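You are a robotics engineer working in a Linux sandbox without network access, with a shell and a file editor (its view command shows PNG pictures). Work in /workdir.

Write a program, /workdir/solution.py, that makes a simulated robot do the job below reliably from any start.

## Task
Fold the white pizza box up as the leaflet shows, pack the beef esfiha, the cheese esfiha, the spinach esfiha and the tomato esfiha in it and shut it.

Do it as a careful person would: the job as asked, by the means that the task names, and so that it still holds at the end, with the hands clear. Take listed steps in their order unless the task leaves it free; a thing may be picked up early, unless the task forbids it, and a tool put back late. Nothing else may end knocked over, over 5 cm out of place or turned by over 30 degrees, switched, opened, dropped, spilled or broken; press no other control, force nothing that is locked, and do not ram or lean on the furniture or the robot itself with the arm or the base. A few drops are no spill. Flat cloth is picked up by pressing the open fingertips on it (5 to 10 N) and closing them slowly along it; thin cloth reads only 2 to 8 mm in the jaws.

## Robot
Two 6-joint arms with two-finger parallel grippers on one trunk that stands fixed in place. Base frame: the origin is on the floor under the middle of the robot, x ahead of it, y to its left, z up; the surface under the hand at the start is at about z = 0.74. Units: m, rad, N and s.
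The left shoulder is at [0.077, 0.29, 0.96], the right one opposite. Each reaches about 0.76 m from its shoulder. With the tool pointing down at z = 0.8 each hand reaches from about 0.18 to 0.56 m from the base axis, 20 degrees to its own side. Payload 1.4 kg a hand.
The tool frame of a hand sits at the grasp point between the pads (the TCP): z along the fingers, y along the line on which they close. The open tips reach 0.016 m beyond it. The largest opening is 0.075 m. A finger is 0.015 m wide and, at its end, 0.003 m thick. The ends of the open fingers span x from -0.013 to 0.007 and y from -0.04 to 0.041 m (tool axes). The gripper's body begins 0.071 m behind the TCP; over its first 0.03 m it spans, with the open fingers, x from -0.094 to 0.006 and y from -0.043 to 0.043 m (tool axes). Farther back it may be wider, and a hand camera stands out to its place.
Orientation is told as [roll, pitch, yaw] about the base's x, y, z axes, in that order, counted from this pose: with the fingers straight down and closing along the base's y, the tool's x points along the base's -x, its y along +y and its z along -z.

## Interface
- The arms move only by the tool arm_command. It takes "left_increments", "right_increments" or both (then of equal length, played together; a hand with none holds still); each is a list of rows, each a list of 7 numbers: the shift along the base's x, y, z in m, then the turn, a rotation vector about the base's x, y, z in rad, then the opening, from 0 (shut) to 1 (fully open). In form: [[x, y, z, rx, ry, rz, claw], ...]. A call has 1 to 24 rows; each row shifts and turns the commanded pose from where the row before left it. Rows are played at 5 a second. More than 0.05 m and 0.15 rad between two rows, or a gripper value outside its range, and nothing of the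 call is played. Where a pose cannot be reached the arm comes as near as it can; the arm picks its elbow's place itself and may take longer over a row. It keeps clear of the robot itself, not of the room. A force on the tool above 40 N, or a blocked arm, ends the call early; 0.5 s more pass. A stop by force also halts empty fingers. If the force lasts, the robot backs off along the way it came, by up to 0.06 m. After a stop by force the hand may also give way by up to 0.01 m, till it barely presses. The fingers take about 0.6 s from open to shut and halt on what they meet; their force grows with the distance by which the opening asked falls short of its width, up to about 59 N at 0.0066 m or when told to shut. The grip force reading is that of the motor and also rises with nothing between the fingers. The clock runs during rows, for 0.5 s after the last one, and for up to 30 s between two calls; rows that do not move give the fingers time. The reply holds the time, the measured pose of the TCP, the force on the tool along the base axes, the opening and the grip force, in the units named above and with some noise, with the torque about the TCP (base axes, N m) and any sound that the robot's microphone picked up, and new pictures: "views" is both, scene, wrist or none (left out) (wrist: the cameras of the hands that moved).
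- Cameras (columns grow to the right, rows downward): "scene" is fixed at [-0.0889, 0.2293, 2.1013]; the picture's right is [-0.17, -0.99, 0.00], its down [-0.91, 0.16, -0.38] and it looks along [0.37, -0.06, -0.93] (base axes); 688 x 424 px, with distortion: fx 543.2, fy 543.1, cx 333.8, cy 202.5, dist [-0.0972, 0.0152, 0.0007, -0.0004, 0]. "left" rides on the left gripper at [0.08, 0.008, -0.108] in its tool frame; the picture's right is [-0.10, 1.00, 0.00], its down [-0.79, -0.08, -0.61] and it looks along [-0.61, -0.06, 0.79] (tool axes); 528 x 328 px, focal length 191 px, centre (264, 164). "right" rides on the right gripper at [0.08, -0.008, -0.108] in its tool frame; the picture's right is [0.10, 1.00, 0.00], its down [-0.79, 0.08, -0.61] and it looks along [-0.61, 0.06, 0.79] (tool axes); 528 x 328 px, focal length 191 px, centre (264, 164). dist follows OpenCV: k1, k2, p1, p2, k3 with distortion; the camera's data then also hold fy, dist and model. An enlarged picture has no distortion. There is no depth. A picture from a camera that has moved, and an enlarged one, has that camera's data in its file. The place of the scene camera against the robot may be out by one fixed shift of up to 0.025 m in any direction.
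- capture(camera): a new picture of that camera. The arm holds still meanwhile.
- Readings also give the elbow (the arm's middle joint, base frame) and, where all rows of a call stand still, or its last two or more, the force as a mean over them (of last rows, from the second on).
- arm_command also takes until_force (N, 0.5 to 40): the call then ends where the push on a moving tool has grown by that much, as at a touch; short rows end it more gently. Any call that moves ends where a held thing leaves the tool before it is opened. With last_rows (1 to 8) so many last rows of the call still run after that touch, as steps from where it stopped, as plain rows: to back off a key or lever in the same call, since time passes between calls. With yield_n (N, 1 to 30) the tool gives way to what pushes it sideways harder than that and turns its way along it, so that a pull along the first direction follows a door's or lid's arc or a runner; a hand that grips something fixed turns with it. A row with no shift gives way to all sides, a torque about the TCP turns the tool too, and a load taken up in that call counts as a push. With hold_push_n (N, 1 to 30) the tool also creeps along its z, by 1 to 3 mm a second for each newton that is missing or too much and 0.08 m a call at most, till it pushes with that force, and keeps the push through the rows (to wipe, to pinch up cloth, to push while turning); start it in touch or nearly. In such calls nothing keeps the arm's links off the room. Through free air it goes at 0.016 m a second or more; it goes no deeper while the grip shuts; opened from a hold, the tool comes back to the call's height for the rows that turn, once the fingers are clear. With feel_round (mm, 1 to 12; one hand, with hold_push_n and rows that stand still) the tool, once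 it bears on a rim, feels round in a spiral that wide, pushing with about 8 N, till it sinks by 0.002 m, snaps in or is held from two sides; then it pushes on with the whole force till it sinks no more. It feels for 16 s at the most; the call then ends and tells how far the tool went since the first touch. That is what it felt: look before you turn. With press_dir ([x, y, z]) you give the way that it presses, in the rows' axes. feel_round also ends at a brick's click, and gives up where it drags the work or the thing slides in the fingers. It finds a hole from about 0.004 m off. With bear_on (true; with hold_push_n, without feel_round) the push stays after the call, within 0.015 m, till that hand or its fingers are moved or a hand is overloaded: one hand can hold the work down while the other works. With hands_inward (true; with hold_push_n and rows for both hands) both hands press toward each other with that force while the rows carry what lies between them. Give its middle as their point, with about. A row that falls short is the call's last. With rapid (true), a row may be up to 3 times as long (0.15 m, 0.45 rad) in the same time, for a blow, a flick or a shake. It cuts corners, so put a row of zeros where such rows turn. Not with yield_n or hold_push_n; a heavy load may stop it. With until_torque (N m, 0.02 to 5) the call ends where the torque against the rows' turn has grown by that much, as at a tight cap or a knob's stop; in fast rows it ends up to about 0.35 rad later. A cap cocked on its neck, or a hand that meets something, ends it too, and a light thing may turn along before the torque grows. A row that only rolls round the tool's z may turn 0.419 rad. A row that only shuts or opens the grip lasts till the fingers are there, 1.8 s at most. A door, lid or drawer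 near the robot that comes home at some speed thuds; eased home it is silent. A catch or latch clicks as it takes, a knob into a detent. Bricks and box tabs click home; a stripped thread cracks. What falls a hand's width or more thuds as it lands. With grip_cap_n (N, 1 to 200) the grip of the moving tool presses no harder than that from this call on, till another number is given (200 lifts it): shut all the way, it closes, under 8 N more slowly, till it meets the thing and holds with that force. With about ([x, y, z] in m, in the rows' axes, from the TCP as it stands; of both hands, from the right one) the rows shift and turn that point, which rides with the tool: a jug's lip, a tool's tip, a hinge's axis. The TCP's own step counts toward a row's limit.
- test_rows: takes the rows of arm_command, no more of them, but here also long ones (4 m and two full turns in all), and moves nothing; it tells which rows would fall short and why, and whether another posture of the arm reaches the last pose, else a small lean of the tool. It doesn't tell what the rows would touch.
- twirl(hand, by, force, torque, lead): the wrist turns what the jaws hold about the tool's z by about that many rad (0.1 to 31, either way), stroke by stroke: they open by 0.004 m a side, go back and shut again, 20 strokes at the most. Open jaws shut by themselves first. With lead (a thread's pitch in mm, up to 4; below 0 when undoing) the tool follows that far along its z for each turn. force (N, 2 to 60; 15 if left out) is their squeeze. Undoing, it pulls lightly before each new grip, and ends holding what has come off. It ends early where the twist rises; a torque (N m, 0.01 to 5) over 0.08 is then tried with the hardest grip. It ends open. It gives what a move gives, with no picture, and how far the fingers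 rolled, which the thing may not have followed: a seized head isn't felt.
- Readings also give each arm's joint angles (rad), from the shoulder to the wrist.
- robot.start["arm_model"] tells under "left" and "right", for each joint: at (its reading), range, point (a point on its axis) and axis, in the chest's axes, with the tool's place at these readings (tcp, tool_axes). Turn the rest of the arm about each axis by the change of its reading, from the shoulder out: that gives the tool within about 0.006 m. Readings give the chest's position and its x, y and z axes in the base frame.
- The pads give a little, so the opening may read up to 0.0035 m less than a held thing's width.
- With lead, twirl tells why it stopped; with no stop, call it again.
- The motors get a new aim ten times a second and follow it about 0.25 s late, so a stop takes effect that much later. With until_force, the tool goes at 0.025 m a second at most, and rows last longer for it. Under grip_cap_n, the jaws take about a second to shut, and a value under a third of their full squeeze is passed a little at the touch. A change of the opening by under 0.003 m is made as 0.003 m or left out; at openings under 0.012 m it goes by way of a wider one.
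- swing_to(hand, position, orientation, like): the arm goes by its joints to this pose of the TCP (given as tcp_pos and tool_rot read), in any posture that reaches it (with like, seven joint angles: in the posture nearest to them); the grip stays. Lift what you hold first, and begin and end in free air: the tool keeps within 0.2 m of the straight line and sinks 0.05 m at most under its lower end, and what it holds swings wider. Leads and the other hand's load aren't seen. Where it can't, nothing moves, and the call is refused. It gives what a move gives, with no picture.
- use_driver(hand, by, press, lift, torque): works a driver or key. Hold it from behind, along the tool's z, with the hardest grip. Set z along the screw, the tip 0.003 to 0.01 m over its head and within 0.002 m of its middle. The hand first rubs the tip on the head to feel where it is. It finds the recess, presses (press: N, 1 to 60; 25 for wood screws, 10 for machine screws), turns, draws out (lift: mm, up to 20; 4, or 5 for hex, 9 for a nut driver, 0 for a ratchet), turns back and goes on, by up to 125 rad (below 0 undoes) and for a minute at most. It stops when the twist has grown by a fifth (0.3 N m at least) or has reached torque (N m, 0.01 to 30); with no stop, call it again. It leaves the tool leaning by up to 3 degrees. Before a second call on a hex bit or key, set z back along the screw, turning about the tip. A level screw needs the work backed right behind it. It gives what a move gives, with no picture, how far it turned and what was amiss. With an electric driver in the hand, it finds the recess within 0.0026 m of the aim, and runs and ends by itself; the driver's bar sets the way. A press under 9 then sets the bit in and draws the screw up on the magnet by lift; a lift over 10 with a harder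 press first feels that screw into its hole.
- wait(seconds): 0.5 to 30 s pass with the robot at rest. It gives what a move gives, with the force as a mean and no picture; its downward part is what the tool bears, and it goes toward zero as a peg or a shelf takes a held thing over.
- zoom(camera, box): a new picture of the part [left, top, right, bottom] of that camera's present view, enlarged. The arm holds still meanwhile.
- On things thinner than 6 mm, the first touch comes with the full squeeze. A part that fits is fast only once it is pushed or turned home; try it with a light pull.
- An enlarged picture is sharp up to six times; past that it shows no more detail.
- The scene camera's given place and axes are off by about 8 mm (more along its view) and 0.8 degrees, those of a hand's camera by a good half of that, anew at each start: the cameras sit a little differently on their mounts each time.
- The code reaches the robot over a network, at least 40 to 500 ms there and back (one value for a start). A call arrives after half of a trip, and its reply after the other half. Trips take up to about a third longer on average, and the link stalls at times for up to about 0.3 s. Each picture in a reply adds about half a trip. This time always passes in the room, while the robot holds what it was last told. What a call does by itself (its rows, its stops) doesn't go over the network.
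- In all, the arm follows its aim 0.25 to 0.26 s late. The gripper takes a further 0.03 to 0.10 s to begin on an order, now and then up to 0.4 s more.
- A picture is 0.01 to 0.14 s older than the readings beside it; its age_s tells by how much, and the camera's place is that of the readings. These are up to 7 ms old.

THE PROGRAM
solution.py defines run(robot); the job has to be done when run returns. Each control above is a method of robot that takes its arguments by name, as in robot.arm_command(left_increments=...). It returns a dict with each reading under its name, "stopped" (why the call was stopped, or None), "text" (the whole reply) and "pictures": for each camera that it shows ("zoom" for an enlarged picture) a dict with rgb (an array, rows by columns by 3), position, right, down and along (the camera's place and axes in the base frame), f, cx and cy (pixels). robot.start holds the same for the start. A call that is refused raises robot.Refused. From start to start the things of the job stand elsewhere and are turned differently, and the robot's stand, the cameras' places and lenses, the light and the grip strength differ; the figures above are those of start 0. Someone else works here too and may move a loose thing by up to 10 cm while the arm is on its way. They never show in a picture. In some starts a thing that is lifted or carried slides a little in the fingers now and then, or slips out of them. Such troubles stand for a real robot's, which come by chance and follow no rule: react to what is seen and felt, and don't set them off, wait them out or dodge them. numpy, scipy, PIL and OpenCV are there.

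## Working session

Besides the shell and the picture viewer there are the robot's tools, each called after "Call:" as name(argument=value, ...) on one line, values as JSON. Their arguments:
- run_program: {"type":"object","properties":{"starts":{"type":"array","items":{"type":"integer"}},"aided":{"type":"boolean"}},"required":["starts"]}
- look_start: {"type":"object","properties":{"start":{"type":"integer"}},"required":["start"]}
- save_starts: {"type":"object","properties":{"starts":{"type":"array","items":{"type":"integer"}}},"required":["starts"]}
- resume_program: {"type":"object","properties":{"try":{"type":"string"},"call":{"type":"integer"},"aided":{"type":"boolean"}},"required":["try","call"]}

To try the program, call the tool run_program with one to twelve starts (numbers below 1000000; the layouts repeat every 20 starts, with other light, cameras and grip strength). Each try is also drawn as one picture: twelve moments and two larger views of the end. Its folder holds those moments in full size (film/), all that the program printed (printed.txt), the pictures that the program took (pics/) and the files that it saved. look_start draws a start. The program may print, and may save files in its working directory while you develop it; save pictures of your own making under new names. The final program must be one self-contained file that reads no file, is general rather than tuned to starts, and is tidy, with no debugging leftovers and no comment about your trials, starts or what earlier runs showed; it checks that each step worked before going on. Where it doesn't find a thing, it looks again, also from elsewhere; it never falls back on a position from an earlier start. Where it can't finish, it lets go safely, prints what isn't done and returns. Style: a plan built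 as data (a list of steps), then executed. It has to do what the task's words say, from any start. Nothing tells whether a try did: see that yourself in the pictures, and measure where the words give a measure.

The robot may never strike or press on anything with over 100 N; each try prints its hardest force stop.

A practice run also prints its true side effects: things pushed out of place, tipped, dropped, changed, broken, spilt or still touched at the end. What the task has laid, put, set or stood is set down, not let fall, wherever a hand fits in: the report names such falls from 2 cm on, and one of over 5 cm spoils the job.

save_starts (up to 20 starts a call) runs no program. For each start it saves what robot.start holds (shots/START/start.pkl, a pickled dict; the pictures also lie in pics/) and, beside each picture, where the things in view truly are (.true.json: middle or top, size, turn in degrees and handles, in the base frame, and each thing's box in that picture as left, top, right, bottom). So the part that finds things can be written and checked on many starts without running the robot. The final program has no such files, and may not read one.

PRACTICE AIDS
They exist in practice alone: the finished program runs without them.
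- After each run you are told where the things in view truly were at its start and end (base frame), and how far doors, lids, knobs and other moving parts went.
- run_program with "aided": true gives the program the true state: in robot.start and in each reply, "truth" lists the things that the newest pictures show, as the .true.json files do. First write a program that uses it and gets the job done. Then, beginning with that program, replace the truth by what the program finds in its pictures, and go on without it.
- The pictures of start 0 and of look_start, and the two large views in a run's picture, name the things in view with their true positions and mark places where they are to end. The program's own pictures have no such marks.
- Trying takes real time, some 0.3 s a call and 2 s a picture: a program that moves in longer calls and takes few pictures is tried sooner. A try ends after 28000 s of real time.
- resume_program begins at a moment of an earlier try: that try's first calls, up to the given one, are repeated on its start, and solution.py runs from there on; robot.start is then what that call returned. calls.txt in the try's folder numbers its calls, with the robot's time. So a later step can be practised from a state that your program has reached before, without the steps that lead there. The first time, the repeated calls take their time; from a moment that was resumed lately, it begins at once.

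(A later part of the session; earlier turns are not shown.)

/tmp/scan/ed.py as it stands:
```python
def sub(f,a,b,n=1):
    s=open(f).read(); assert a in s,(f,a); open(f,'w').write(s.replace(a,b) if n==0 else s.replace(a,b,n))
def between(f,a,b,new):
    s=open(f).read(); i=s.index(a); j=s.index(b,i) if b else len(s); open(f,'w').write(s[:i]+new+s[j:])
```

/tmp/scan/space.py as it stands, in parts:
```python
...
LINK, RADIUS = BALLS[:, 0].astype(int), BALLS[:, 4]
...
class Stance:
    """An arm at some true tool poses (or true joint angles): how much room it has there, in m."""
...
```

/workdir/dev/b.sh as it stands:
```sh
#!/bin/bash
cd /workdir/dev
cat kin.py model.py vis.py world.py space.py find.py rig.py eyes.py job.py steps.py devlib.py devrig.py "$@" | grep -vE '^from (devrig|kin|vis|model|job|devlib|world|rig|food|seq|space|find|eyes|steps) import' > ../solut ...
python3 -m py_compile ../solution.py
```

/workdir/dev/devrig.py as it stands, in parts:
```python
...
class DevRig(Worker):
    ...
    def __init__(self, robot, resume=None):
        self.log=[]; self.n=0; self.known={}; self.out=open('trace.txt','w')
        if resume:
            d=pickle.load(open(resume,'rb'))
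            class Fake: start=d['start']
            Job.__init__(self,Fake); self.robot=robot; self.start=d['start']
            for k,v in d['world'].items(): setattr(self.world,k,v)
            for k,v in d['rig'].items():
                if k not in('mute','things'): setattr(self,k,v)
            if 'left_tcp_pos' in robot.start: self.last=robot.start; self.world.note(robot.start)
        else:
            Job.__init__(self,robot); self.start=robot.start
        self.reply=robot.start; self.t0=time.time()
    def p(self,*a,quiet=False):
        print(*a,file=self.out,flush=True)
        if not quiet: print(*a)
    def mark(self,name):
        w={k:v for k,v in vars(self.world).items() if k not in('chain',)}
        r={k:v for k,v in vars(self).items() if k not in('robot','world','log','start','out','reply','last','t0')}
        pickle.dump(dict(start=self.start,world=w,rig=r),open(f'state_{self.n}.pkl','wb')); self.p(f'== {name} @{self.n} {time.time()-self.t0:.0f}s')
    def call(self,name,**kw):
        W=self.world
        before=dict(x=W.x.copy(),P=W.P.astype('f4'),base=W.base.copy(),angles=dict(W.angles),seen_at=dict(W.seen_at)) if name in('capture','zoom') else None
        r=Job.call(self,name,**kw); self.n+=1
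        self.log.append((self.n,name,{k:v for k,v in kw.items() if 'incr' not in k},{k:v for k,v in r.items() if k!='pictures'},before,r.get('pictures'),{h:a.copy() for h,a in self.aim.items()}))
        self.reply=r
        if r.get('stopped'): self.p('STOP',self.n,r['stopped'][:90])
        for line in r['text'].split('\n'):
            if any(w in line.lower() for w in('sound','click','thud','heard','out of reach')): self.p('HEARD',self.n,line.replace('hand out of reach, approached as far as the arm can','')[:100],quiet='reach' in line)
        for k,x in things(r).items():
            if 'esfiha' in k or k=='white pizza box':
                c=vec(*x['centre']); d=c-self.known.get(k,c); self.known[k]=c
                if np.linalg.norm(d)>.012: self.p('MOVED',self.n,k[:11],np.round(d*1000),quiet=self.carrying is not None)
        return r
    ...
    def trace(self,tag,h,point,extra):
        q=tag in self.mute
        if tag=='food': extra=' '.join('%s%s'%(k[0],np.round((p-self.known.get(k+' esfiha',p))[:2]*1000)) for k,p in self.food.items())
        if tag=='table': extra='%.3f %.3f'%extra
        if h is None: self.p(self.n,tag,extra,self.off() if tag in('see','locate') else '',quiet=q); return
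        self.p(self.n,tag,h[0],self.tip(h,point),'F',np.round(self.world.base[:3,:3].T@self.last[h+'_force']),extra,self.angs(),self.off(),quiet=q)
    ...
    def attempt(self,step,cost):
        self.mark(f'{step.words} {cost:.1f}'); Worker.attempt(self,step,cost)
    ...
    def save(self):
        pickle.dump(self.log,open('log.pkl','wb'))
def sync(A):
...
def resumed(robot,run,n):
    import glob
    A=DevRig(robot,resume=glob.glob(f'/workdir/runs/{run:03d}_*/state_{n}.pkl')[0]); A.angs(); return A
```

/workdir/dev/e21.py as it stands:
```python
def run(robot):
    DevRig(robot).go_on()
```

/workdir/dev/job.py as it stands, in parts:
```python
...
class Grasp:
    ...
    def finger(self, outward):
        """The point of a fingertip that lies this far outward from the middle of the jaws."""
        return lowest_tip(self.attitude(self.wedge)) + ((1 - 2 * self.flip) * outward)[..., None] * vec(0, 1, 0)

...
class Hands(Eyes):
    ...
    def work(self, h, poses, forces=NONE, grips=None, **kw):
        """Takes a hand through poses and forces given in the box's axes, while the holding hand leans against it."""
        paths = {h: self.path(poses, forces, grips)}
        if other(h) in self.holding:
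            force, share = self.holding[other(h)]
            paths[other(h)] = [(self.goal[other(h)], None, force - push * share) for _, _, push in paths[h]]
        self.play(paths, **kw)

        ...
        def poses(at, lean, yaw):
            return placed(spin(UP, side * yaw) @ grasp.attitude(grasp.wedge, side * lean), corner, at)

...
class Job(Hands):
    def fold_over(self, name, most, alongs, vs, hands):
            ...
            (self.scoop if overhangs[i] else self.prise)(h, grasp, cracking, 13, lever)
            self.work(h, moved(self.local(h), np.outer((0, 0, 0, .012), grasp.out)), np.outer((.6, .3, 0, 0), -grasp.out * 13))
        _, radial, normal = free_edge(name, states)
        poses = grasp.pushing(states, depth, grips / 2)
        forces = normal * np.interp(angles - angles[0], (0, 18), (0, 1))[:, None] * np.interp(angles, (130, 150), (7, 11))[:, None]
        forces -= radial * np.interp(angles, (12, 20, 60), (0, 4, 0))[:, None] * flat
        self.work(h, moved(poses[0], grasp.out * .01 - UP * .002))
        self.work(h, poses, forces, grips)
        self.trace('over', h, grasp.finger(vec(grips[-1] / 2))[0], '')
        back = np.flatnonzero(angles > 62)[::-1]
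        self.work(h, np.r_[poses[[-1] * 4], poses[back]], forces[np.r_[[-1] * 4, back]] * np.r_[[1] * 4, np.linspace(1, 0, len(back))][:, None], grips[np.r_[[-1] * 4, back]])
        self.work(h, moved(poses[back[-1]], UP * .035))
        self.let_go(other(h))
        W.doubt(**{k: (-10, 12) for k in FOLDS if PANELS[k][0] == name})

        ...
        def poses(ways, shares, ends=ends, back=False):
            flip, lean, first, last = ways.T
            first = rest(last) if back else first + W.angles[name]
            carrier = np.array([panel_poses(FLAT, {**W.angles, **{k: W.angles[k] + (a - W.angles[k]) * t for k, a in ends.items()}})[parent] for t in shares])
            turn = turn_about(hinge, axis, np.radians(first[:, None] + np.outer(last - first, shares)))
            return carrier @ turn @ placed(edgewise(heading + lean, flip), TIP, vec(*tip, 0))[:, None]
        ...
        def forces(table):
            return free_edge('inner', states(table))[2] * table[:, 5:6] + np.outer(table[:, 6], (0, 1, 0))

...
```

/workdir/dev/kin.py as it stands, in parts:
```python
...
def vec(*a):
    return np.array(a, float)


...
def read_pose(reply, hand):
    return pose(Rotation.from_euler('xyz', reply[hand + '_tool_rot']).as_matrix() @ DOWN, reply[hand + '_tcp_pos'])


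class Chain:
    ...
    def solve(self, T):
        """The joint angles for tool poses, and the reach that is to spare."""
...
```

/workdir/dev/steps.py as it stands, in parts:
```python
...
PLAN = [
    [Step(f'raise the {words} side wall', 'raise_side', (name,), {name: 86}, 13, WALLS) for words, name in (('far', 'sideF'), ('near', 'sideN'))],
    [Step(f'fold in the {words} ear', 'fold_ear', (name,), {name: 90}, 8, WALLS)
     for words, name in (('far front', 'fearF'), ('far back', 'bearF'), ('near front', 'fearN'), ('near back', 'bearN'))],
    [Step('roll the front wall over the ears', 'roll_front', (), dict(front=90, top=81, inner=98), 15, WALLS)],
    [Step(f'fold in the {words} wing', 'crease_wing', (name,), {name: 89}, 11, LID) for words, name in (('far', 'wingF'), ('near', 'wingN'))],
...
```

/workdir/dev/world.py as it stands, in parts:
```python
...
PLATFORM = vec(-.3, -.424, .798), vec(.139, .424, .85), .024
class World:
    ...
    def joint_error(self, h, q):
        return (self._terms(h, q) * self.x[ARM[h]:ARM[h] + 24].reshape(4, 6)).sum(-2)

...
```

```bash
cd /workdir/dev; python3 - <<'EOF'
from ed import *
sub('devrig.py',"        r=Job.call(self,name,**kw); self.n+=1\n","        t=time.time(); r=Job.call(self,name,**kw); self.n+=1; self.spent[name]=self.spent.get(name,0)+time.time()-t\n")
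sub('devrig.py',"self.log=[]; self.n=0;","self.log=[]; self.spent={}; self.n=0;")
sub('devrig.py',"if k not in('robot','world','log',","if k not in('spent','robot','world','log',")
sub('devrig.py',"        pickle.dump(self.log,open('log.pkl','wb'))","        self.p('TIME %.0f cpu %.0f sim %.0f'%(time.time()-self.t0,time.process_time(),self.last['time_s']),{k:round(v) for k,v in self.spent.items()})\n        pickle.dump(self.log,open('log.pkl','wb'))")
sub('job.py',"""        self.trace('over', h, grasp.finger(vec(grips[-1] / 2))[0], '')
        back = np.flatnonzero(angles > 62)[::-1]
        self.work(h, np.r_[poses[[-1] * 4], poses[back]], forces[np.r_[[-1] * 4, back]] * np.r_[[1] * 4, np.linspace(1, 0, len(back))][:, None], grips[np.r_[[-1] * 4, back]])
""","""        self.trace('over', h, grasp.finger(vec(grips[-1] / 2))[0], '')
        self.call('wait', seconds=self.dwell)
        self.trace('over', h, grasp.finger(vec(grips[-1] / 2))[0], '')
        back = np.flatnonzero(angles > 62)[::-1]
        self.work(h, poses[back], forces[back] * np.linspace(1, 0, len(back))[:, None], grips[back])
""")
open('e22.py','w').write('''def run(robot):
    A=resumed(robot,67,58); A.mute=tuple(k for k in A.mute if k!='over')
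    try:
        for d in (8,8,20):
            A.dwell=d; A.attempt(PLAN[0][1],1)
        A.dwell=4; A.attempt(PLAN[0][0],5.4)
    finally: A.save()
''')
EOF
./b.sh e22.py; (top -b -d 10 -n 30 | grep -vE "^(Tasks|MiB|$)" | awk '/^top|%Cpu/ || $9>5' > /tmp/top.txt &) 
```

```text
(no output)
```

Call:
resume_program(try="067_start17", call=58, aided=true)

```text
start 17: the program ran to its end; ended at 372 s after 130 calls; force stops 0; side effects: none; picture: runs/068_start17/film.png
truly, at the start (base frame, m): white pizza box middle [0.381, 0.153, 0.741], turned 14.0 degrees; beef esfiha middle [0.253, -0.211, 0.752], turned -97.0 degrees; white pizza box inside top [0.381, 0.155, 0.743], turned 14.0 degrees; cheese esfiha middle [0.327, -0.163, 0.752], turned -27.0 degrees; spinach esfiha middle [0.388, -0.227, 0.752], turned 43.0 degrees; tomato esfiha middle [0.462, -0.179, 0.752], turned 113.0 degrees; esfiha tray middle [0.358, -0.195, 0.744], turned -97.0 degrees; white pizza box left side middle [0.269, 0.125, 0.741], turned to 0.0 degrees (shut 90.0, open 0.0); white pizza box left front ear middle [0.299, 0.006, 0.741], turned to -0.0 degrees (shut 90.0, open 0.0); white pizza box front wall middle [0.41, 0.036, 0.741], turned to -0.0 degrees (shut 90.0, open 0.0); white pizza box wall top middle [0.417, 0.009, 0.741], turned to -0.0 degrees (shut 90.0, open 0.0); white pizza box inner wall middle [0.424, -0.017, 0.741], turned to 0.0 degrees (shut 90.0, open 0.0); white pizza box left back ear middle [0.24, 0.242, 0.741], turned to 0.0 degrees (shut 90.0, open 0.0); white pizza box back wall middle [0.352, 0.27, 0.741], turned to -0.0 degrees (shut 90.0, open 0.0); white pizza box right side middle [0.494, 0.181, 0.741], turned to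 0.0 degrees (shut 90.0, open 0.0); white pizza box right front ear middle [0.523, 0.062, 0.741], turned to -0.0 degrees (shut 90.0, open 0.0)
truly, at the end (base frame, m): white pizza box middle [0.35, 0.174, 0.741], turned 1.0 degrees; beef esfiha middle [0.253, -0.211, 0.752], turned -97.0 degrees; white pizza box inside top [0.35, 0.176, 0.743], turned 1.0 degrees; cheese esfiha middle [0.327, -0.163, 0.752], turned -27.0 degrees; spinach esfiha middle [0.388, -0.227, 0.752], turned 43.0 degrees; tomato esfiha middle [0.462, -0.179, 0.752], turned 113.0 degrees; white pizza box back wall middle [0.348, 0.295, 0.741], turned to 0.0 degrees (shut 90.0, open 0.0); white pizza box right back ear middle [0.447, 0.296, 0.765], turned to -11.3 degrees (shut 90.0, open 0.0); white pizza box left back ear middle [0.242, 0.288, 0.765], turned to -32.2 degrees (shut 90.0, open 0.0); white pizza box left side middle [0.259, 0.172, 0.766], turned to 89.8 degrees (shut 90.0, open 0.0); white pizza box right side middle [0.444, 0.176, 0.766], turned to 84.3 degrees (shut 90.0, open 0.0); white pizza box lid middle [0.346, 0.41, 0.741], turned to -0.0 degrees (shut 90.0, open 0.0); white pizza box right lid wing middle [0.451, 0.415, 0.742], turned to 0.0 degrees (shut 90.0, open 0.0); white pizza box left lid wing middle [0.24, 0.411, 0.742], turned to 0.0 degrees (shut 90.0, open 0.0); white pizza box front wall middle [0.353, 0.053, 0.742], turned to 0.0 degrees (shut 90.0, open 0.0); white pizza box right front ear middle [0.453, 0.054, 0.765], turned to -11.3 degrees (shut 90.0, open 0.0)
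truly, parts that move: white pizza box left side turns from 90 (shut) to 0 (open) degrees: 0 at the start, 0 to 154.5 on the way, 89.8 at the end; white pizza box left front ear turns from 90 (shut) to 0 (open) degrees: -0 at the start, -58.3 to -0 on the way, -32.2 at the end; white pizza box front wall turns from 90 (shut) to 0 (open) degrees: -0 at the start, -0 to 0.1 on the way, 0 at the end; white pizza box wall top turns from 90 (shut) to 0 (open) degrees: -0 at the start, -0 to -0 on the way, -0 at the end; white pizza box inner wall turns from 90 (shut) to 0 (open) degrees: 0 at the start, 0 to 0 on the way, -0 at the end; white pizza box left back ear turns from 90 (shut) to 0 (open) degrees: 0 at the start, -58.3 to 0.1 on the way, -32.2 at the end; white pizza box back wall turns from 90 (shut) to 0 (open) degrees: -0 at the start, -0.2 to 0.1 on the way, 0 at the end; white pizza box right side turns from 90 (shut) to 0 (open) degrees: 0 at the start, 0 to 146.7 on the way, 84.3 at the end
== raise the near side wall 1.0 @58 0s
58 plan ('right', [1.71, 1.48], array([-50.,   0.,  15., -15.]), array([-15.9,   0.8])) 
85 over r [-61.4 -49.4  24.1] F [-9. -3. 18.]  sideN=144 fearN=-18 bearN=-18 [-9.1 -0.7 -1. ]
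86 over r [-59.6 -49.   22.4] F [-5. -0. 12.]  sideN=149 fearN=-36 bearN=-36 [-9.1 -0.7 -1. ]
94 box [373. 148.  14.] [-8.7 -2.1 -0.9] bearN=-17(+7) sideN=88(+0) fearN=-17(+2)
== raise the near side wall 1.0 @94 86s
94 plan ('right', [0.32, 0.23], array([-50.,   0.,  15., -15.]), array([-9.1, 59.9])) 
108 over r [-54.  -49.3  26.7] F [-3.  1. 12.]  sideN=149 fearN=-35 bearN=-35 [-8.  -2.4 -0.8]
109 over r [-53.8 -49.5  26.2] F [-4.  0. 10.]  sideN=150 fearN=-42 bearN=-42 [-8.  -2.4 -0.8]
117 box [374. 148.  14.] [-8.2 -2.3 -0.8] bearN=-22(+12) fearN=-22(+5)
== raise the near side wall 1.0 @117 150s
117 plan ('right', [0.32, 0.23], array([-50.,   0.,  15., -15.]), array([-9.1, 59.9])) 
131 over r [-54.3 -50.5  25.2] F [-4. -2. 12.]  sideN=151 fearN=-44 bearN=-43 [-7.6 -2.1 -0.9]
132 over r [-53.  -50.2  23.3] F [-3. -0.  7.]  sideN=154 fearN=-58 bearN=-58 [-7.4 -1.7 -0.9]
140 box [374. 147.  14.] [-8.  -2.9 -0.8] bearN=-32(+22) sideN=92(-1) fearN=-32(+0)
== raise the far side wall 5.4 @140 231s
140 plan (0.02, 'left', 'sideN', array([1., 0., 0.])) 
146 pinched l [-90.3   0.4  24.4] F [-1.  0.  0.] 2.4 sideN=90 bearN=-32 fearN=-32 [-9.5 -2.4 -0.8]
MOVED 147 white pizza [-33.  23.   0.]
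152 box [343. 173.   0.] [-7.7 -0.5 -0.8] bearN=-32(+22) sideN=90(+2)
152 plan ('left', [1.28, 30.0], array([-25.,   1.,   5., -15.]), array([-9.2,  4.2])) 
180 over l [61.5 25.1 23.4] F [ 5.  4. 17.]  sideF=142 bearF=-14 fearF=-14 [-8.6  0.4 -0.7]
181 over l [61.9 25.  22.2] F [ 5.  3. 13.]  sideF=147 bearF=-28 fearF=-28 [-8.6  0.4 -0.7]
188 box [343. 174.   0.] [-6.7  0.3 -0.8] bearF=-11(+0) sideF=84(+1) fearF=-11(+1)
TIME 333 cpu 39 sim 372 {'arm_command': 225, 'wait': 63, 'capture': 8}
```

```bash
head -40 /tmp/top.txt | cut -c1-120; nproc
```

```text
top - 18:22:46 up  6:44,  0 users,  load average: 0.02, 0.13, 0.46
%Cpu(s):  2.3 us,  4.5 sy,  0.0 ni, 88.6 id,  0.0 wa,  0.0 hi,  0.0 si,  4.5 st 
top - 18:22:56 up  6:44,  0 users,  load average: 0.09, 0.14, 0.46
%Cpu(s): 12.8 us,  4.0 sy,  0.0 ni, 72.6 id,  0.1 wa,  0.0 hi,  0.5 si, 10.0 st 
top - 18:23:06 up  6:44,  0 users,  load average: 0.07, 0.13, 0.45
%Cpu(s):  0.4 us,  0.5 sy,  0.0 ni, 98.5 id,  0.0 wa,  0.0 hi,  0.0 si,  0.6 st 
top - 18:23:16 up  6:45,  0 users,  load average: 0.06, 0.13, 0.45
%Cpu(s):  0.4 us,  0.5 sy,  0.0 ni, 98.3 id,  0.0 wa,  0.0 hi,  0.0 si,  0.8 st 
top - 18:23:26 up  6:45,  0 users,  load average: 0.05, 0.12, 0.44
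%Cpu(s):  0.3 us,  0.5 sy,  0.0 ni, 98.5 id,  0.0 wa,  0.0 hi,  0.0 si,  0.6 st 
top - 18:23:36 up  6:45,  0 users,  load average: 0.04, 0.12, 0.44
%Cpu(s):  4.6 us,  1.5 sy,  0.0 ni, 89.2 id,  1.4 wa,  0.0 hi,  0.6 si,  2.6 st 
 7919 agent     20   0  364568  83880  44500 S  10.0   2.1   0:01.00 python3.13
top - 18:23:46 up  6:45,  0 users,  load average: 0.04, 0.11, 0.43
%Cpu(s):  0.4 us,  0.5 sy,  0.0 ni, 98.2 id,  0.0 wa,  0.0 hi,  0.0 si,  0.8 st 
top - 18:23:56 up  6:45,  0 users,  load average: 0.03, 0.11, 0.43
%Cpu(s):  0.3 us,  0.5 sy,  0.0 ni, 98.7 id,  0.0 wa,  0.0 hi,  0.0 si,  0.4 st 
top - 18:24:06 up  6:45,  0 users,  load average: 0.11, 0.12, 0.43
%Cpu(s):  0.3 us,  0.7 sy,  0.0 ni, 98.6 id,  0.0 wa,  0.0 hi,  0.0 si,  0.3 st 
top - 18:24:16 up  6:46,  0 users,  load average: 0.09, 0.12, 0.43
%Cpu(s):  0.4 us,  0.4 sy,  0.0 ni, 98.8 id,  0.0 wa,  0.0 hi,  0.0 si,  0.4 st 
top - 18:24:26 up  6:46,  0 users,  load average: 0.07, 0.11, 0.42
%Cpu(s):  0.3 us,  0.3 sy,  0.0 ni, 99.3 id,  0.0 wa,  0.0 hi,  0.0 si,  0.0 st 
top - 18:24:36 up  6:46,  0 users,  load average: 0.06, 0.11, 0.42
%Cpu(s):  0.4 us,  0.4 sy,  0.0 ni, 99.1 id,  0.0 wa,  0.0 hi,  0.0 si,  0.2 st 
top - 18:24:46 up  6:46,  0 users,  load average: 0.21, 0.14, 0.42
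%Cpu(s): 36.2 us,  1.1 sy,  0.0 ni, 62.0 id,  0.1 wa,  0.0 hi,  0.0 si,  0.6 st 
 7919 agent     20   0  403316  93592  48920 S  72.6   2.3   0:08.32 python3.13
top - 18:24:56 up  6:46,  0 users,  load average: 0.17, 0.14, 0.42
%Cpu(s):  0.4 us,  0.5 sy,  0.0 ni, 98.9 id,  0.0 wa,  0.0 hi,  0.0 si,  0.1 st 
top - 18:25:06 up  6:46,  0 users,  load average: 0.15, 0.13, 0.41
%Cpu(s):  4.6 us,  0.7 sy,  0.0 ni, 94.5 id,  0.1 wa,  0.0 hi,  0.0 si,  0.0 st 
 7919 agent     20   0  478568  97880  51436 S   9.0   2.4   0:09.26 python3.13
top - 18:25:16 up  6:47,  0 users,  load average: 0.12, 0.13, 0.41
%Cpu(s):  0.9 us,  0.3 sy,  0.0 ni, 98.6 id,  0.0 wa,  0.0 hi,  0.0 si,  0.1 st 
top - 18:25:27 up  6:47,  0 users,  load average: 0.10, 0.12, 0.40
%Cpu(s):  1.1 us,  0.3 sy,  0.0 ni, 98.4 id,  0.0 wa,  0.0 hi,  0.0 si,  0.0 st 
top - 18:25:37 up  6:47,  0 users,  load average: 0.09, 0.12, 0.40
%Cpu(s):  0.9 us,  0.3 sy,  0.0 ni, 98.8 id,  0.0 wa,  0.0 hi,  0.0 si,  0.0 st 
top - 18:25:47 up  6:47,  0 users,  load average: 0.07, 0.11, 0.39
2
```

```bash
cd /workdir/runs/067_start17; tail -16 trace.txt | cut -c1-220; python3 - <<'EOF'
import pickle,numpy as np
np.set_printoptions(precision=3,suppress=True,linewidth=200)
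L=pickle.load(open('log.pkl','rb'))
for e in L[427:]:
    r=e[3]; print(e[0],e[1],r.get('stopped'),r.get('left_tcp_pos'),r.get('right_tcp_pos'),r.get('right_force'),[l[:230] for l in r['text'].split('\n') if 'reach' in l])
print(L[-1][3]['right_joint angles'],L[-1][3]['left_joint angles'])
EOF
```

```text
412 roll r [  -5.7 -106.1   22.9] F [1. 0. 9.] (array([-12.,   7.]), 0.011, 5.2) top=26 front=74 inner=3 [-7.3 -0.3 -0.6]
414 down r [ -4.  -98.3  25.1] F [-5. -2. 21.] (40, 2.4, 35.9) top=5 front=91 inner=-5 fearN=91 fearF=91 [-7.3 -0.3 -0.6]
415 down r [ -4.8 -99.4  25. ] F [-4. -2. 29.] (24, 2.4, 24.9)  [-7.3 -0.3 -0.6]
416 down r [ -5.1 -99.8  24.9] F [-2.  0. 29.] (17, 2.6, 18.7)  [-7.5 -0.3 -0.6]
417 down r [ -5.2 -99.9  24.9] F [-2.  0. 30.] (13, 2.6, 12.9)  [-7.5 -0.3 -0.6]
418 down r [ -5.2 -99.9  24.8] F [-3.  0. 29.] (10, 2.6, 13.2)  [-7.5 -0.3 -0.6]
419 down r [ -4.  -99.3  25. ] F [-6. -2. 28.] (8, 2.9, 6.8)  [-7.5 -0.3 -0.6]
427 locate (0.63, 68) [-7.4 -8.7 -0.9]
427 box [346. 127.   8.] [-4.7  0.8 -0.3] bearF=85(+6) sideN=77(+17) inner=2(+117) top=25(+70)
== fold in the far wing 0.5 @427 1149s
427 plan ('left', [0.54], array([ 10.,   1.,  15., -15.]), array([ 13.9, 200.8])) 
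432 see (0.95, 45) [-4.7  0.8 -0.3]
HEARD 435 right : row 1 (row 1: the arm would meet the robot's body; short by 0.012 m and 0.035 rad)
HEARD 439 right : row 1 (row 1: the arm would meet the robot's body; short by 0.024 m and 0.0 rad)
HEARD 440 right : row 1 (row 1: the arm would meet the robot's body; short by 0.045 m and 0.0 rad)
GAVE UP a pose is out of reach
428 arm_command None [0.4205, 0.3681, 0.8005] [0.2813, -0.4249, 0.9602] [0.3, -0.9, -0.1] []
429 arm_command None [0.4206, 0.3682, 0.8006] [0.3174, 0.2385, 0.9023] [-3.2, -6.6, 1.3] []
430 arm_command None [0.4206, 0.3681, 0.8005] [0.3158, 0.3411, 0.792] [-3.5, -7.9, 2.6] []
431 wait None [0.4207, 0.3681, 0.8005] [0.3159, 0.3412, 0.7923] [-2.3, -4.3, 0.9] []
432 capture None None None None []
433 arm_command None [0.4207, 0.3681, 0.8005] [0.3158, 0.3415, 0.7834] [-1.4, -4.6, 2.6] []
434 arm_command None [0.4207, 0.3681, 0.8005] [0.3145, 0.3416, 0.7819] [1.1, 4.3, 5.2] []
435 arm_command None [0.4207, 0.3681, 0.8005] [0.3145, 0.3409, 0.7806] [0.4, 2.0, 7.5] ["right hand out of reach, approached as far as the arm can: row 1 (row 1: the arm would meet the robot's body; short by 0.012 m and 0.035 rad)"]
436 arm_command None [0.4207, 0.3681, 0.8005] [0.3145, 0.3408, 0.7805] [0.1, 1.5, 7.6] []
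437 arm_command None [0.4279, 0.3702, 0.8467] [0.3145, 0.3408, 0.7805] [0.3, 0.6, 7.5] []
438 arm_command None [0.428, 0.3703, 0.8468] [0.3173, 0.3472, 0.7888] [-0.6, -3.2, 7.3] []
439 arm_command None [0.4281, 0.3703, 0.8468] [0.3173, 0.3472, 0.7888] [-0.9, -2.7, 8.3] ["right hand out of reach, approached as far as the arm can: row 1 (row 1: the arm would meet the robot's body; short by 0.024 m and 0.0 rad)"]
440 arm_command None [0.4281, 0.3703, 0.8468] [0.3173, 0.3472, 0.7888] [-1.6, -2.6, 8.1] ["right hand out of reach, approached as far as the arm can: row 1 (row 1: the arm would meet the robot's body; short by 0.045 m and 0.0 rad)"]
[1.203, 1.288, 0.0, 0.855, 0.192, 1.866, 1.801] [-0.298, 0.738, 0.0, 1.381, 1.269, 1.583, 1.4]
```

View /workdir/runs/067_start17/film.png

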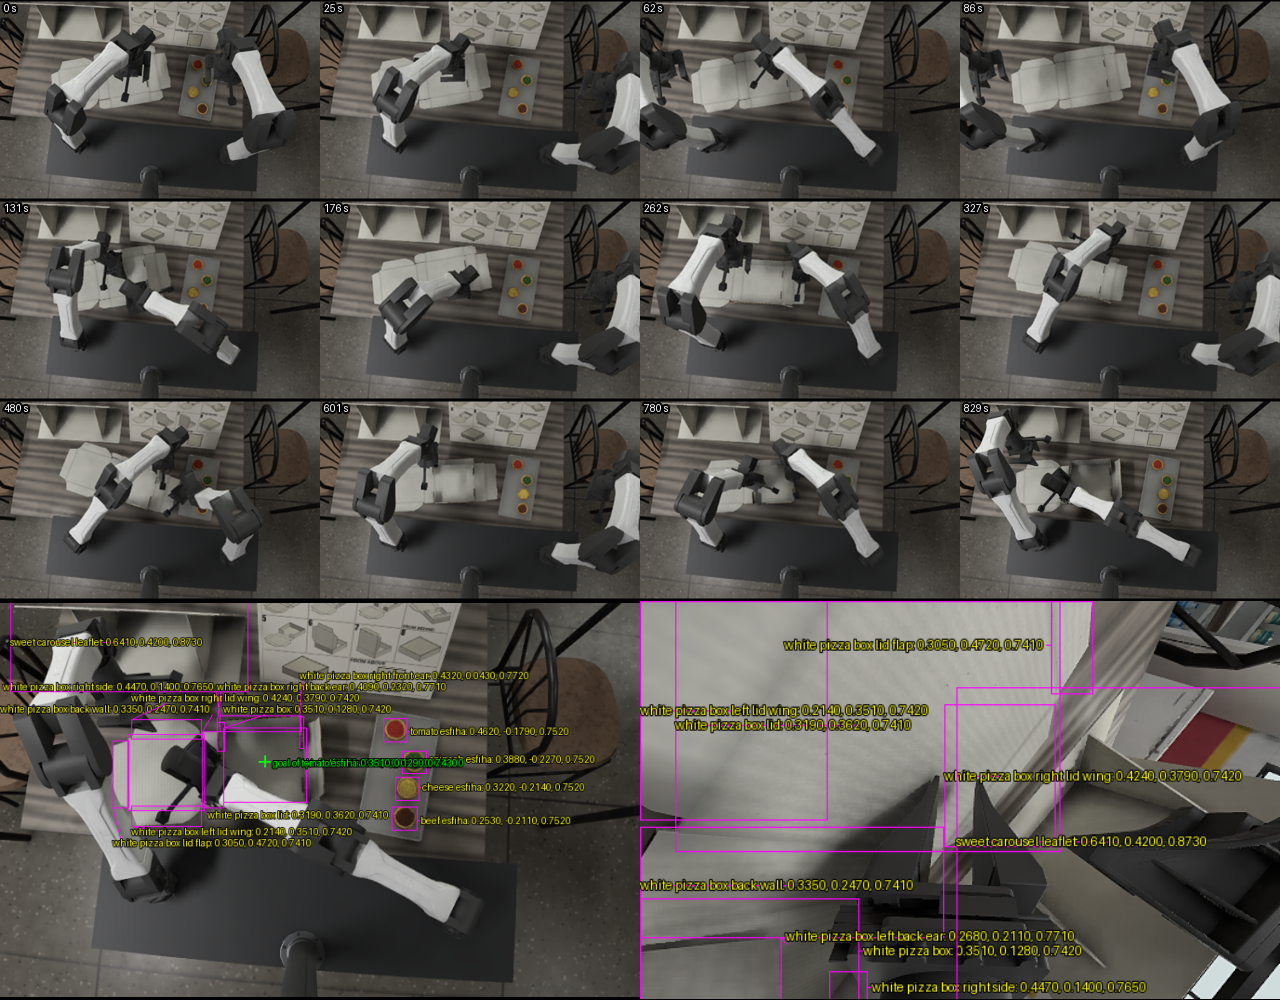

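```bash
cd /workdir/dev; cat kin.py | sed -n '60,200p'; cat > t48.py <<'EOF'
from devrig import *
import glob
class R: start={}
A=DevRig(R,resume=glob.glob('/workdir/runs/067*/state_427.pkl')[0]); W=A.world
L=pickle.load(open('/workdir/runs/067_start17/log.pkl','rb'))
np.set_printoptions(precision=3)
ch=W.chain['right']
for e in L[429:]:
    if 'right_tcp_pos' not in e[3]: continue
    for nm,T in (('read',read_pose(e[3],'right')),('aim',e[6]['right'])):
        q=ch.solve(T)[0]; qt=q+W.joint_error('right',q)
        S=Stance(W,'right',None,0.,qt); b=S.balls[1]
        plat=np.linalg.norm(b-np.clip(b,*PLATFORM[:2]),axis=-1)-PLATFORM[2]-RADIUS
        k=np.argsort(plat[2:])[:2]+2
        print(e[0],nm,T[:3,3],'body %.3f reach %.3f'%(S.body,S.reach),[(int(LINK[i]),b[i].round(3),round(plat[i],3)) for i in k], q if e[0]==435 else '')
EOF
python3 t48.py 2>&1 | cut -c1-230 | sed -n '5,20p'
```

```text
def turn_about(point, axis, angle):
    R = rot(np.multiply.outer(angle, axis))
    return pose(R, point - R @ point)


def moved(T, by):
    return pose(T[..., :3, :3], T[..., :3, 3] + by)


def placed(R, point, at):
    """The tool pose that puts a point of the hand at a place."""
    return pose(R, at - (R @ np.asarray(point)[..., None])[..., 0])


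def down(yaw=0., tilt=0., toward=0.):
    """Fingers down, turned by yaw, then leant so that they point toward a compass direction (degrees)."""
    return spin(UP, toward) @ spin((0, -1, 0), tilt) @ spin(UP, np.subtract(yaw, toward)) @ DOWN


def read_pose(reply, hand):
    return pose(Rotation.from_euler('xyz', reply[hand + '_tool_rot']).as_matrix() @ DOWN, reply[hand + '_tcp_pos'])


class Chain:
    """Kinematics of one arm, from the robot's own model: a turret, three parallel joints, a side joint and a roll."""

    def __init__(self, start, hand):
        model = start['arm_model'][hand]
        self.at, self.range = np.array(model['at'])[JOINTS], np.array(model['range'])[JOINTS]
        self.range[2, 0] = .3
        self.points = np.array(model['point'])[JOINTS] + start['chest position']
        self.axes = np.array([unit(model['axis'][j]) for j in JOINTS])
        u, _, vt = np.linalg.svd(np.array(model['tool_axes']).T)
        self.tool = pose(u @ vt, np.array(model['tcp']) + start['chest position'])
        self.upright = self.frames(vec(0, 0, 0, 0, np.pi / 2, 0))
        self.stack = np.array([apply(f, p) for f, p in zip(self.upright, self.points)])
        self.stack[4, 0], self.stack[5] = self.stack[5, 0], (self.upright[5] @ self.tool)[:3, 3]

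    def frames(self, q):
        T, out = np.eye(4), []
        for j in range(6):
            T = T @ turn_about(self.points[j], self.axes[j], q[..., j] - self.at[j])
            out.append(T)
        return out

    def forward(self, q):
        return self.frames(q)[5] @ self.tool

    def jacobian(self, q, point):
        """How a point that rides on the hand shifts, and how the hand turns, with each joint."""
        F = self.frames(q)
        axes = np.stack([f[..., :3, :3] @ a for f, a in zip(F, self.axes)], -1)
        points = np.stack([apply(f, p) for f, p in zip(F, self.points)], -1)
        return np.concatenate([np.cross(axes, point[..., None] - points, axis=-2), axes], -2)

    def solve(self, T):
        """The joint angles for tool poses, and the reach that is to spare."""
        out, upper, fore, wrist, hand = np.diff(self.stack, axis=0)
        x, y, z, p = np.moveaxis(T[..., :3, :], -1, 0)
        to = p - hand[2] * z - hand[0] * x - self.stack[0]
        heading = np.arctan2(to[..., 1], to[..., 0])
        ahead = np.stack([np.cos(heading), np.sin(heading), 0 * heading], -1)
        side, pitch = np.cross(UP, ahead), np.arctan2(dot(z, ahead), z[..., 2])
        a, b = dot(to, ahead) - out[0] - wrist[2] * np.sin(pitch), to[..., 2] - out[2] - wrist[2] * np.cos(pitch)
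        l1, l2 = upper[2], np.linalg.norm(fore)
        bend = np.arccos(np.clip((a * a + b * b - l1 * l1 - l2 * l2) / (2 * l1 * l2), -1, 1))
        lean = np.arctan2(a, b) - np.arctan2(l2 * np.sin(bend), l1 + l2 * np.cos(bend))
        elbow = bend + np.arctan2(-fore[0], fore[2])
        pin = ahead * np.cos(pitch)[..., None] - UP * np.sin(pitch)[..., None]
        sense = np.sign(self.axes[0][2])
        q = [sense * heading, lean, elbow, (pitch - lean - elbow + np.pi) % (2 * np.pi) - np.pi,
             np.arccos(np.clip(sense * dot(z, side), -1, 1)), sense * np.arctan2(-dot(pin, y), dot(pin, x))]
        return np.stack(q, -1), l1 + l2 - np.hypot(a, b)
433 read [0.316 0.342 0.783] body 0.009 reach 0.024 [(5, array([0.19 , 0.336, 0.861]), 0.013), (5, array([0.227, 0.309, 0.859]), 0.056)] 
433 aim [0.315 0.341 0.779] body 0.008 reach 0.023 [(5, array([0.19 , 0.336, 0.857]), 0.012), (5, array([0.227, 0.309, 0.856]), 0.056)] 
434 read [0.315 0.342 0.782] body 0.007 reach 0.025 [(5, array([0.189, 0.336, 0.86 ]), 0.011), (5, array([0.226, 0.309, 0.858]), 0.055)] 
434 aim [0.311 0.33  0.763] body 0.004 reach 0.024 [(5, array([0.187, 0.329, 0.843]), 0.008), (5, array([0.224, 0.303, 0.843]), 0.053)] 
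435 read [0.315 0.341 0.781] body 0.007 reach 0.025 [(5, array([0.189, 0.335, 0.859]), 0.011), (5, array([0.226, 0.309, 0.857]), 0.055)] [1.203 1.285 0.871 0.209 1.862 1.791]
435 aim [0.306 0.319 0.748] body 0.001 reach 0.024 [(5, array([0.184, 0.322, 0.83 ]), 0.005), (5, array([0.221, 0.296, 0.83 ]), 0.05)] [1.202 1.314 0.855 0.325 1.862 1.763]
436 read [0.315 0.341 0.78 ] body 0.007 reach 0.025 [(5, array([0.189, 0.335, 0.858]), 0.011), (5, array([0.226, 0.308, 0.856]), 0.055)] 
436 aim [0.315 0.341 0.781] body 0.007 reach 0.025 [(5, array([0.189, 0.335, 0.859]), 0.011), (5, array([0.226, 0.309, 0.857]), 0.055)] 
437 read [0.315 0.341 0.78 ] body 0.007 reach 0.025 [(5, array([0.189, 0.335, 0.858]), 0.011), (5, array([0.226, 0.308, 0.856]), 0.055)] 
437 aim [0.315 0.341 0.781] body 0.007 reach 0.025 [(5, array([0.189, 0.335, 0.859]), 0.011), (5, array([0.226, 0.309, 0.857]), 0.055)] 
438 read [0.317 0.347 0.789] body 0.011 reach 0.024 [(5, array([0.191, 0.34 , 0.866]), 0.015), (5, array([0.228, 0.313, 0.863]), 0.058)] 
438 aim [0.314 0.341 0.78 ] body 0.007 reach 0.025 [(5, array([0.189, 0.335, 0.858]), 0.011), (5, array([0.226, 0.309, 0.856]), 0.055)] 
439 read [0.317 0.347 0.789] body 0.011 reach 0.024 [(5, array([0.191, 0.34 , 0.866]), 0.015), (5, array([0.228, 0.313, 0.863]), 0.058)] 
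439 aim [0.297 0.324 0.822] body 0.009 reach 0.025 [(5, array([0.172, 0.318, 0.9  ]), 0.02), (5, array([0.208, 0.292, 0.898]), 0.052)] 
440 read [0.317 0.347 0.789] body 0.011 reach 0.024 [(5, array([0.191, 0.34 , 0.866]), 0.015), (5, array([0.228, 0.313, 0.863]), 0.058)] 
440 aim [ 0.285 -0.425  0.959] body 0.075 reach 0.038 [(6, array([ 0.285, -0.428,  0.959]), 0.148), (6, array([ 0.287, -0.423,  0.959]), 0.15)] 
```

```bash
cd /workdir/dev; cat vis.py replay.py
```

```text
from model import *


class View:
    """A picture with its camera; T is the present belief of the camera's pose."""

    def __init__(self, pic, T=None, hidden=None):
        u, _, vt = np.linalg.svd(np.c_[pic['right'], pic['down'], pic['along']])
        self.given = pose(u @ vt, pic['position'])
        self.T = self.given.copy() if T is None else T
        self.f, self.c = float(pic['f']), vec(pic['cx'] - .5, pic['cy'] - .5)
        self.rgb = np.ascontiguousarray(pic['rgb'])
        self.size = vec(*self.rgb.shape[1::-1])
        if pic.get('dist') is not None:
            K = np.array([[self.f, 0, self.c[0]], [0, pic.get('fy', self.f), self.c[1]], [0, 0, 1]])
            flat = np.array([[self.f, 0, self.c[0]], [0, self.f, self.c[1]], [0, 0, 1]])
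            self.rgb = cv2.undistort(self.rgb, K, np.asarray(pic['dist'], float), None, flat)
        self.gray = cv2.GaussianBlur(self.rgb.astype('f4').mean(2), (0, 0), .7) + 25
        self.hidden = np.zeros(self.gray.shape, bool) if hidden is None else hidden
        self._near = None

    def project(self, pts):
        q = apply(inv(self.T), pts)
        return q[..., :2] / np.maximum(q[..., 2:], 1e-3) * self.f + self.c, q[..., 2]

    def rays(self, px):
        d = (np.asarray(px, float) - self.c) / self.f
        return np.concatenate([d, np.ones(d.shape[:-1] + (1,))], -1) @ self.T[:3, :3].T

    def on_level(self, px, z):
        d = self.rays(px)
        return self.T[:3, 3] + d * ((z - self.T[2, 3]) / d[..., 2:])

    def sees(self, px, depth, rim=3):
        ok = (depth > .02) & (px >= rim).all(-1) & (px < self.size - 1 - rim).all(-1)
        i = np.clip(px, 0, self.size - 1).astype(int)
        return ok & ~self.hidden[i[..., 1], i[..., 0]]

    def from_above(self, xs, ys, z):
        """The picture laid out on a level, a row for each x and a column for each y, and where it shows anything."""
        px, depth = self.project(grid(xs, ys, [z]).reshape(len(xs), -1, 3))
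        return cv2.remap(self.rgb.astype('f4'), px.astype('f4'), None, cv2.INTER_LINEAR), self.sees(px, depth)

    def nearness(self):
        """Distance to the nearest edge, for 16 directions of the way from bright to dark."""
        if self._near is None:
            g = np.log(cv2.GaussianBlur(self.gray, (0, 0), .8))
            gx, gy = cv2.Sobel(g, cv2.CV_32F, 1, 0) / 8, cv2.Sobel(g, cv2.CV_32F, 0, 1) / 8
            edge = (cv2.Canny(np.int16(gx * 4000), np.int16(gy * 4000), 50, 110, L2gradient=True) > 0) & ~self.hidden
            way = np.arctan2(-gy, -gx)
            self._near = np.array([cv2.distanceTransform(np.uint8(~(edge & (np.cos(way - a) > .92))), cv2.DIST_L2, 3)
                                   for a in np.arange(16) * np.pi / 8])
        return self._near


def _rim_points(step=.006):
    """Points along the panels' edges: panel, place, outward direction, and the panel beyond where the edge is a crease."""
    rows = []
    loops = [(k, p[3], 1) for k, p in PANELS.items()]
    loops += [('base', vec((a, -92), (b, -92), (b, -87.7), (a, -87.7)) / 1000, -1) for a, b in ((32, 68.2), (-68.2, -32))]
    for name, o, sign in loops:
        nxt = np.roll(o, -1, 0)
        sign *= np.sign((o[:, 0] * nxt[:, 1] - o[:, 1] * nxt[:, 0]).sum())
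        kin = [k for k, p in PANELS.items() if p[0] == name or k == PANELS[name][0]]
        for a, b in zip(o, nxt):
            length = np.linalg.norm(b - a)
            n = max(1, int(round(length / step)))
            out = sign * vec((b - a)[1], -(b - a)[0]) / length
            for t in (np.arange(n) + .5) / n if length > .004 else []:
                p = a + t * (b - a)
                beyond = [k for k in kin if inside(PANELS[k][3], p[None] + out * .0008)[0]] + [name]
                rows.append((name, [*p, 0], [*out, 0], beyond[0]))
    return map(np.array, zip(*rows))


def inside(outline, pts):
    a, b = outline, np.roll(outline, -1, 0)
    x, y = pts[:, :1], pts[:, 1:2]
    cross = (a[:, 1] > y) != (b[:, 1] > y)
    at = a[:, 0] + (y - a[:, 1]) * (b[:, 0] - a[:, 0]) / (b[:, 1] - a[:, 1] + 1e-12)
    return (cross & (x < at)).sum(1) % 2 == 1


RIM_PANEL, RIM_POINT, RIM_OUT, RIM_BEYOND = _rim_points()
RIM_CUT = RIM_PANEL == RIM_BEYOND


def lineage(name):
    return [] if name == 'base' else [name] + lineage(PANELS[name][0])


RIM_MOVED_BY = np.array([[k in lineage(n) for k in FOLDS] for n in RIM_PANEL])


def card_along(poses, eye, pts):
    """For the ray from the eye through each point: where (1 = at the point) it meets each panel, or inf."""
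    out = np.full((len(pts), len(poses)), np.inf)
    for j, (name, T) in enumerate(poses.items()):
        e, q = apply(inv(T), eye), apply(inv(T), pts)
        t = e[2] / (e[2] - q[:, 2] + 1e-12)
        hit = (t > 0) & inside(PANELS[name][3], e[:2] + t[:, None] * (q[:, :2] - e[:2]))
        out[hit, j] = t[hit]
    return out


def rim_points(base, angles, eye):
    """The card's cut edges and outer creases that can be seen from a place: which, where, their direction, and whether nothing lies behind."""
    poses = panel_poses(base, angles)
    P, out, up, next_up = np.zeros((4,) + RIM_POINT.shape)
    own = np.zeros((len(P), len(poses)), bool)
    for j, (name, T) in enumerate(poses.items()):
        m = RIM_PANEL == name
        P[m], out[m], up[m], next_up[RIM_BEYOND == name] = apply(T, RIM_POINT[m]), RIM_OUT[m] @ T[:3, :3].T, T[:3, 2], T[:3, 2]
        own[:, j] = m | (RIM_BEYOND == name)
    ray = P - eye
    i = np.flatnonzero(RIM_CUT | (dot(up, next_up) < .8) & (dot(ray, up) > np.maximum(dot(ray, next_up), 0)))
    ray, out, up, own = ray[i], out[i], up[i], own[i]
    dist = np.linalg.norm(ray, axis=1)
    along = np.cross(up, out) * np.sign(dot(ray, up))[:, None]
    across = np.cross(along, ray)
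    across /= np.linalg.norm(across, axis=1)[:, None]
    P = P[i] - up * (CARD / 2 * np.sign(dot(ray, up)))[:, None] + out * .001 * ~RIM_CUT[i, None]
    keep = ~((card_along(poses, eye, P - across * .0005) < 1 - .002 / dist[:, None]) & ~own).any(1)
    gap = (np.where(own, np.inf, card_along(poses, eye, P + across * np.maximum(dist / 64, .004)[:, None])).min(1) - 1) * dist
    keep &= gap > .006
    return [a[keep] for a in (i, P, along, np.isinf(gap) & RIM_CUT[i])]


def rim_in_view(view, base, angles):
    """The card's edges as this view should show them, with how they move with the camera, the box and its folds."""
    poses, eye = panel_poses(base, angles), view.T[:3, 3]
    rim = rim_points(base, angles, eye)
    px, depth = view.project(rim[1])
    i, P, along, free, px, depth = (a[view.sees(px, depth)] for a in rim + [px, depth])
    R = view.T[:3, :3]
    lens = (R.T[None, :2] - ((px - view.c) / view.f)[:, :, None] * R[:, 2]) * (view.f / depth)[:, None, None]
    along = np.einsum('nij,nj->ni', lens, along)
    normal = along[:, ::-1] * [1, -1] / np.linalg.norm(along, axis=1)[:, None]
    I = np.eye(3)
    moves = [np.broadcast_to(-a, P.shape) for a in I] + [np.cross(P - eye, a) for a in I]
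    moves += [np.broadcast_to(a, P.shape) for a in I] + [np.cross(a, P - base[:3, 3]) for a in I]
    for j, name in enumerate(FOLDS):
        T, (_, point, axis, _) = poses[name], PANELS[name]
        moves.append(np.cross(T[:3, :3] @ axis, P - apply(T, point)) * RIM_MOVED_BY[i, j:j + 1])
    return dict(px=px, normal=normal, free=free, panel=RIM_PANEL[i], weight=np.where(RIM_CUT[i], 1, .5), J=lens @ np.stack(moves, -1))


def edge_offsets(view, rim, reach):
    """How far along its normal each rim point finds an edge, and how clear that edge is."""
    s = np.arange(-np.ceil(reach) - 2, np.ceil(reach) + 2.1, .5)
    n = rim['normal']
    at = rim['px'][:, None, None] + s[:, None, None] * n[:, None, None] + vec(-1.5, 0, 1.5)[:, None] * (n[:, ::-1] * [1, -1])[:, None, None]
    at = at.reshape(len(n), -1, 2).astype('f4')
    line = cv2.remap(view.gray, at, None, cv2.INTER_LINEAR, borderMode=cv2.BORDER_REPLICATE).reshape(len(n), -1, 3).mean(2)
    blind = cv2.remap(np.uint8(view.hidden), at, None, cv2.INTER_NEAREST).reshape(len(n), -1, 3).any(2)
    drop, s = (line[:, :-4] - line[:, 4:]) / line.mean(1, keepdims=True), s[2:-2]
    drop = np.where(rim['free'][:, None], np.maximum(drop, -.4 * drop), np.abs(drop)) * ~blind[:, 2:-2]
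    peak = np.zeros_like(drop, bool)
    peak[:, 1:-1] = (drop[:, 1:-1] >= drop[:, :-2]) & (drop[:, 1:-1] > drop[:, 2:])
    best = np.clip((np.sqrt(drop) * peak * np.exp(-(s / reach) ** 2)).argmax(1), 1, len(s) - 2)
    a, b, c = (drop[np.arange(len(n)), best + k] for k in (-1, 0, 1))
    clear = np.clip((b - .02) / .08, 0, 1) * peak[np.arange(len(n)), best]
    return s[best] + .25 * np.clip((a - c) / (a - 2 * b + c - 1e-9), -1, 1), clear


def best_places(view, places, pts, alongs, free, blur, count):
    """The poses, out of many, at which an outline lies best on the view's edges; no two of them alike."""
    pick = np.linspace(0, len(pts) - 1, 90).astype(int)
    gains = []
    for part in np.array_split(places, len(places) // 4000 + 1):
        px, depth = view.project(apply(part, pts[pick]))
        along = view.project(apply(part, pts[pick] + alongs[pick] * .002))[0] - px
        way = np.round(np.arctan2(-along[..., 0], along[..., 1]) * 8 / np.pi).astype(int) % 16
        x, y = np.moveaxis(np.clip(px, 0, view.size - 1).astype(int), -1, 0)
        near = np.minimum(view.nearness()[way, y, x], np.where(free[pick], np.inf, view.nearness()[way - 8, y, x]))
        gains.append(((.7 - np.minimum(near * depth / view.f / blur, 1)) * view.sees(px, depth)).sum(1))
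    gain, best = np.concatenate(gains), []
    for _ in range(count):
        best.append(places[gain.argmax()])
        gain[np.abs((places - best[-1])[:, :2, [0, 3]] / (10, 1)).max((1, 2)) < 1.5 * blur] = -np.inf
    return best


def nudged(T, d):
    return pose(rot(d[3:6]) @ T[:3, :3], T[:3, 3] + d[:3])


class Fit:
    """Fits the cameras' poses, the box's pose and its folds to the edges in some views.
    spread: a square root of the prior covariance; 6 rows a view, 6 for the box, one a fold."""

    def __init__(self, views, base, angles, spread):
        self.views = views
        self.base0, self.angles0 = base, vec(*[angles.get(k, 0) for k in FOLDS])
        u, s, vt = np.linalg.svd(spread, full_matrices=False)
        self.S, self.basis = (u * s)[:, s > 1e-5], vt[s > 1e-5]
        self.set(np.zeros(self.S.shape[1]))

    def set(self, z):
        self.z, d, n = z, self.S @ z, 6 * len(self.views)
        for i, v in enumerate(self.views):
            v.T = nudged(v.prior, d[6 * i:])
        self.base = nudged(self.base0, d[n:])
        self.angles = dict(zip(FOLDS, self.angles0 + np.degrees(d[n + 6:])))

    def rims(self):
        out, n = [], 6 * len(self.views)
        for i, v in enumerate(self.views):
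            rim = rim_in_view(v, self.base, self.angles)
            rim['J'] = rim['J'] @ np.r_[self.S[6 * i:6 * i + 6], self.S[n:]]
            if len(rim['px']):
                out.append((v, rim))
        return out

    def refine(self, reaches=(8, 6, 4, 3, 2.5, 2, 2)):
        for reach in reaches:
            rows, self.found = [], []
            for v, rim in self.rims():
                off, clear = edge_offsets(v, rim, reach)
                rows.append((np.einsum('ni,nij->nj', rim['normal'], rim['J']), off, clear, rim['weight']))
                self.found.append((v, rim, off, clear))
            if not rows:
                self.score = self.share = 0
                self.cov = np.eye(len(self.z))
                return self
            J, off, clear, weight = (np.concatenate(x) for x in zip(*rows))
            step = np.zeros(len(self.z))
            for scale in (1, .6, .35, .3):
                w = weight * clear / (1 + ((off - J @ step) / (scale * reach)) ** 2) ** 2 / max(1, reach / 2) ** 2
                H = J.T @ (J * w[:, None]) + np.eye(len(step))
                step = np.linalg.solve(H, J.T @ (w * off) - self.z)
            self.set(self.z + step)
        hit = clear * np.exp(-(off - J @ step) ** 2 / 1.5)
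        self.share, self.cov = hit @ weight / weight.sum(), np.linalg.inv(H)
        self.score = (hit - .35) @ weight - .5 * self.z @ self.z
        return self

    def search(self, tries=4, seed=0):
        """Random search over the whole spread, then refinement of the best guesses."""
        rng, best = np.random.default_rng(seed), None
        for attempt in range(tries + 1):
            self.set(np.zeros(len(self.z)))
            if attempt:
                zs = rng.normal(size=(1500, len(self.z)))
                for blur in (14, 10, 7, 5, 4, 3):
                    cost = (zs ** 2).sum(1) / 400
                    rims = self.rims()
                    for v, rim in rims:
                        pick = rng.permutation(len(rim['px']))[:120]
                        at = rim['px'][pick] + np.einsum('nij,sj->sni', rim['J'][pick], zs - self.z, optimize=True)
                        way = np.round(np.arctan2(*rim['normal'][pick].T[::-1]) * 8 / np.pi).astype(int) % 16
                        x, y = np.clip(at, 0, v.size - 1).astype(int).transpose(2, 0, 1)
                        d = v.nearness()[way, y, x]
                        d = np.where(rim['free'][pick], d, np.minimum(d, v.nearness()[(way + 8) % 16, y, x]))
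                        miss = np.where(v.sees(at, np.ones(x.shape), 0), np.minimum(d / blur, 1), .75)
                        cost += miss.mean(1) * len(rim['px']) / sum(len(r['px']) for _, r in rims)
                    top = zs[np.argsort(cost)[:40]]
                    self.set(top[:5].mean(0))
                    zs = top[rng.integers(0, 40, 1500) * rng.integers(0, 40, 1500) // 40]
                    zs = zs + rng.normal(size=(1500, 40)) @ (top - top.mean(0)) * .09 + .03 * rng.normal(size=zs.shape)
                self.set(top[0])
            self.refine()
            if best is None or self.score > best[0]:
                best = self.score, self.z
        self.set(best[1])
        return self.refine((2,))
from devrig import *
import glob, copy
def looks(runs):
    for r in runs:
        for d in sorted(glob.glob(f'/workdir/runs/{r:03d}_*')):
            if not os.path.exists(d+'/log.pkl'): continue
            S=sorted(glob.glob(d+'/state_*.pkl'))
            s=int(d.split('start')[1]); start=pickle.load(open(S[0],'rb'))['start'] if S else pickle.load(open(f'/workdir/shots/{s}/start.pkl','rb'))
            last=None
            for e in pickle.load(open(d+'/log.pkl','rb')):
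                n,name,kw,rep,before,pics=e[:6]
                if 'left_tcp_pos' in rep: last=rep
                if name=='capture' and before is not None and last is not None:
                    W=World(start); W.note(last)
                    for k,v in before.items(): setattr(W,k,copy.deepcopy(v))
                    W.P=W.P.astype(float)
                    yield r,n,W,kw['camera'],pics[kw['camera']],rep
```

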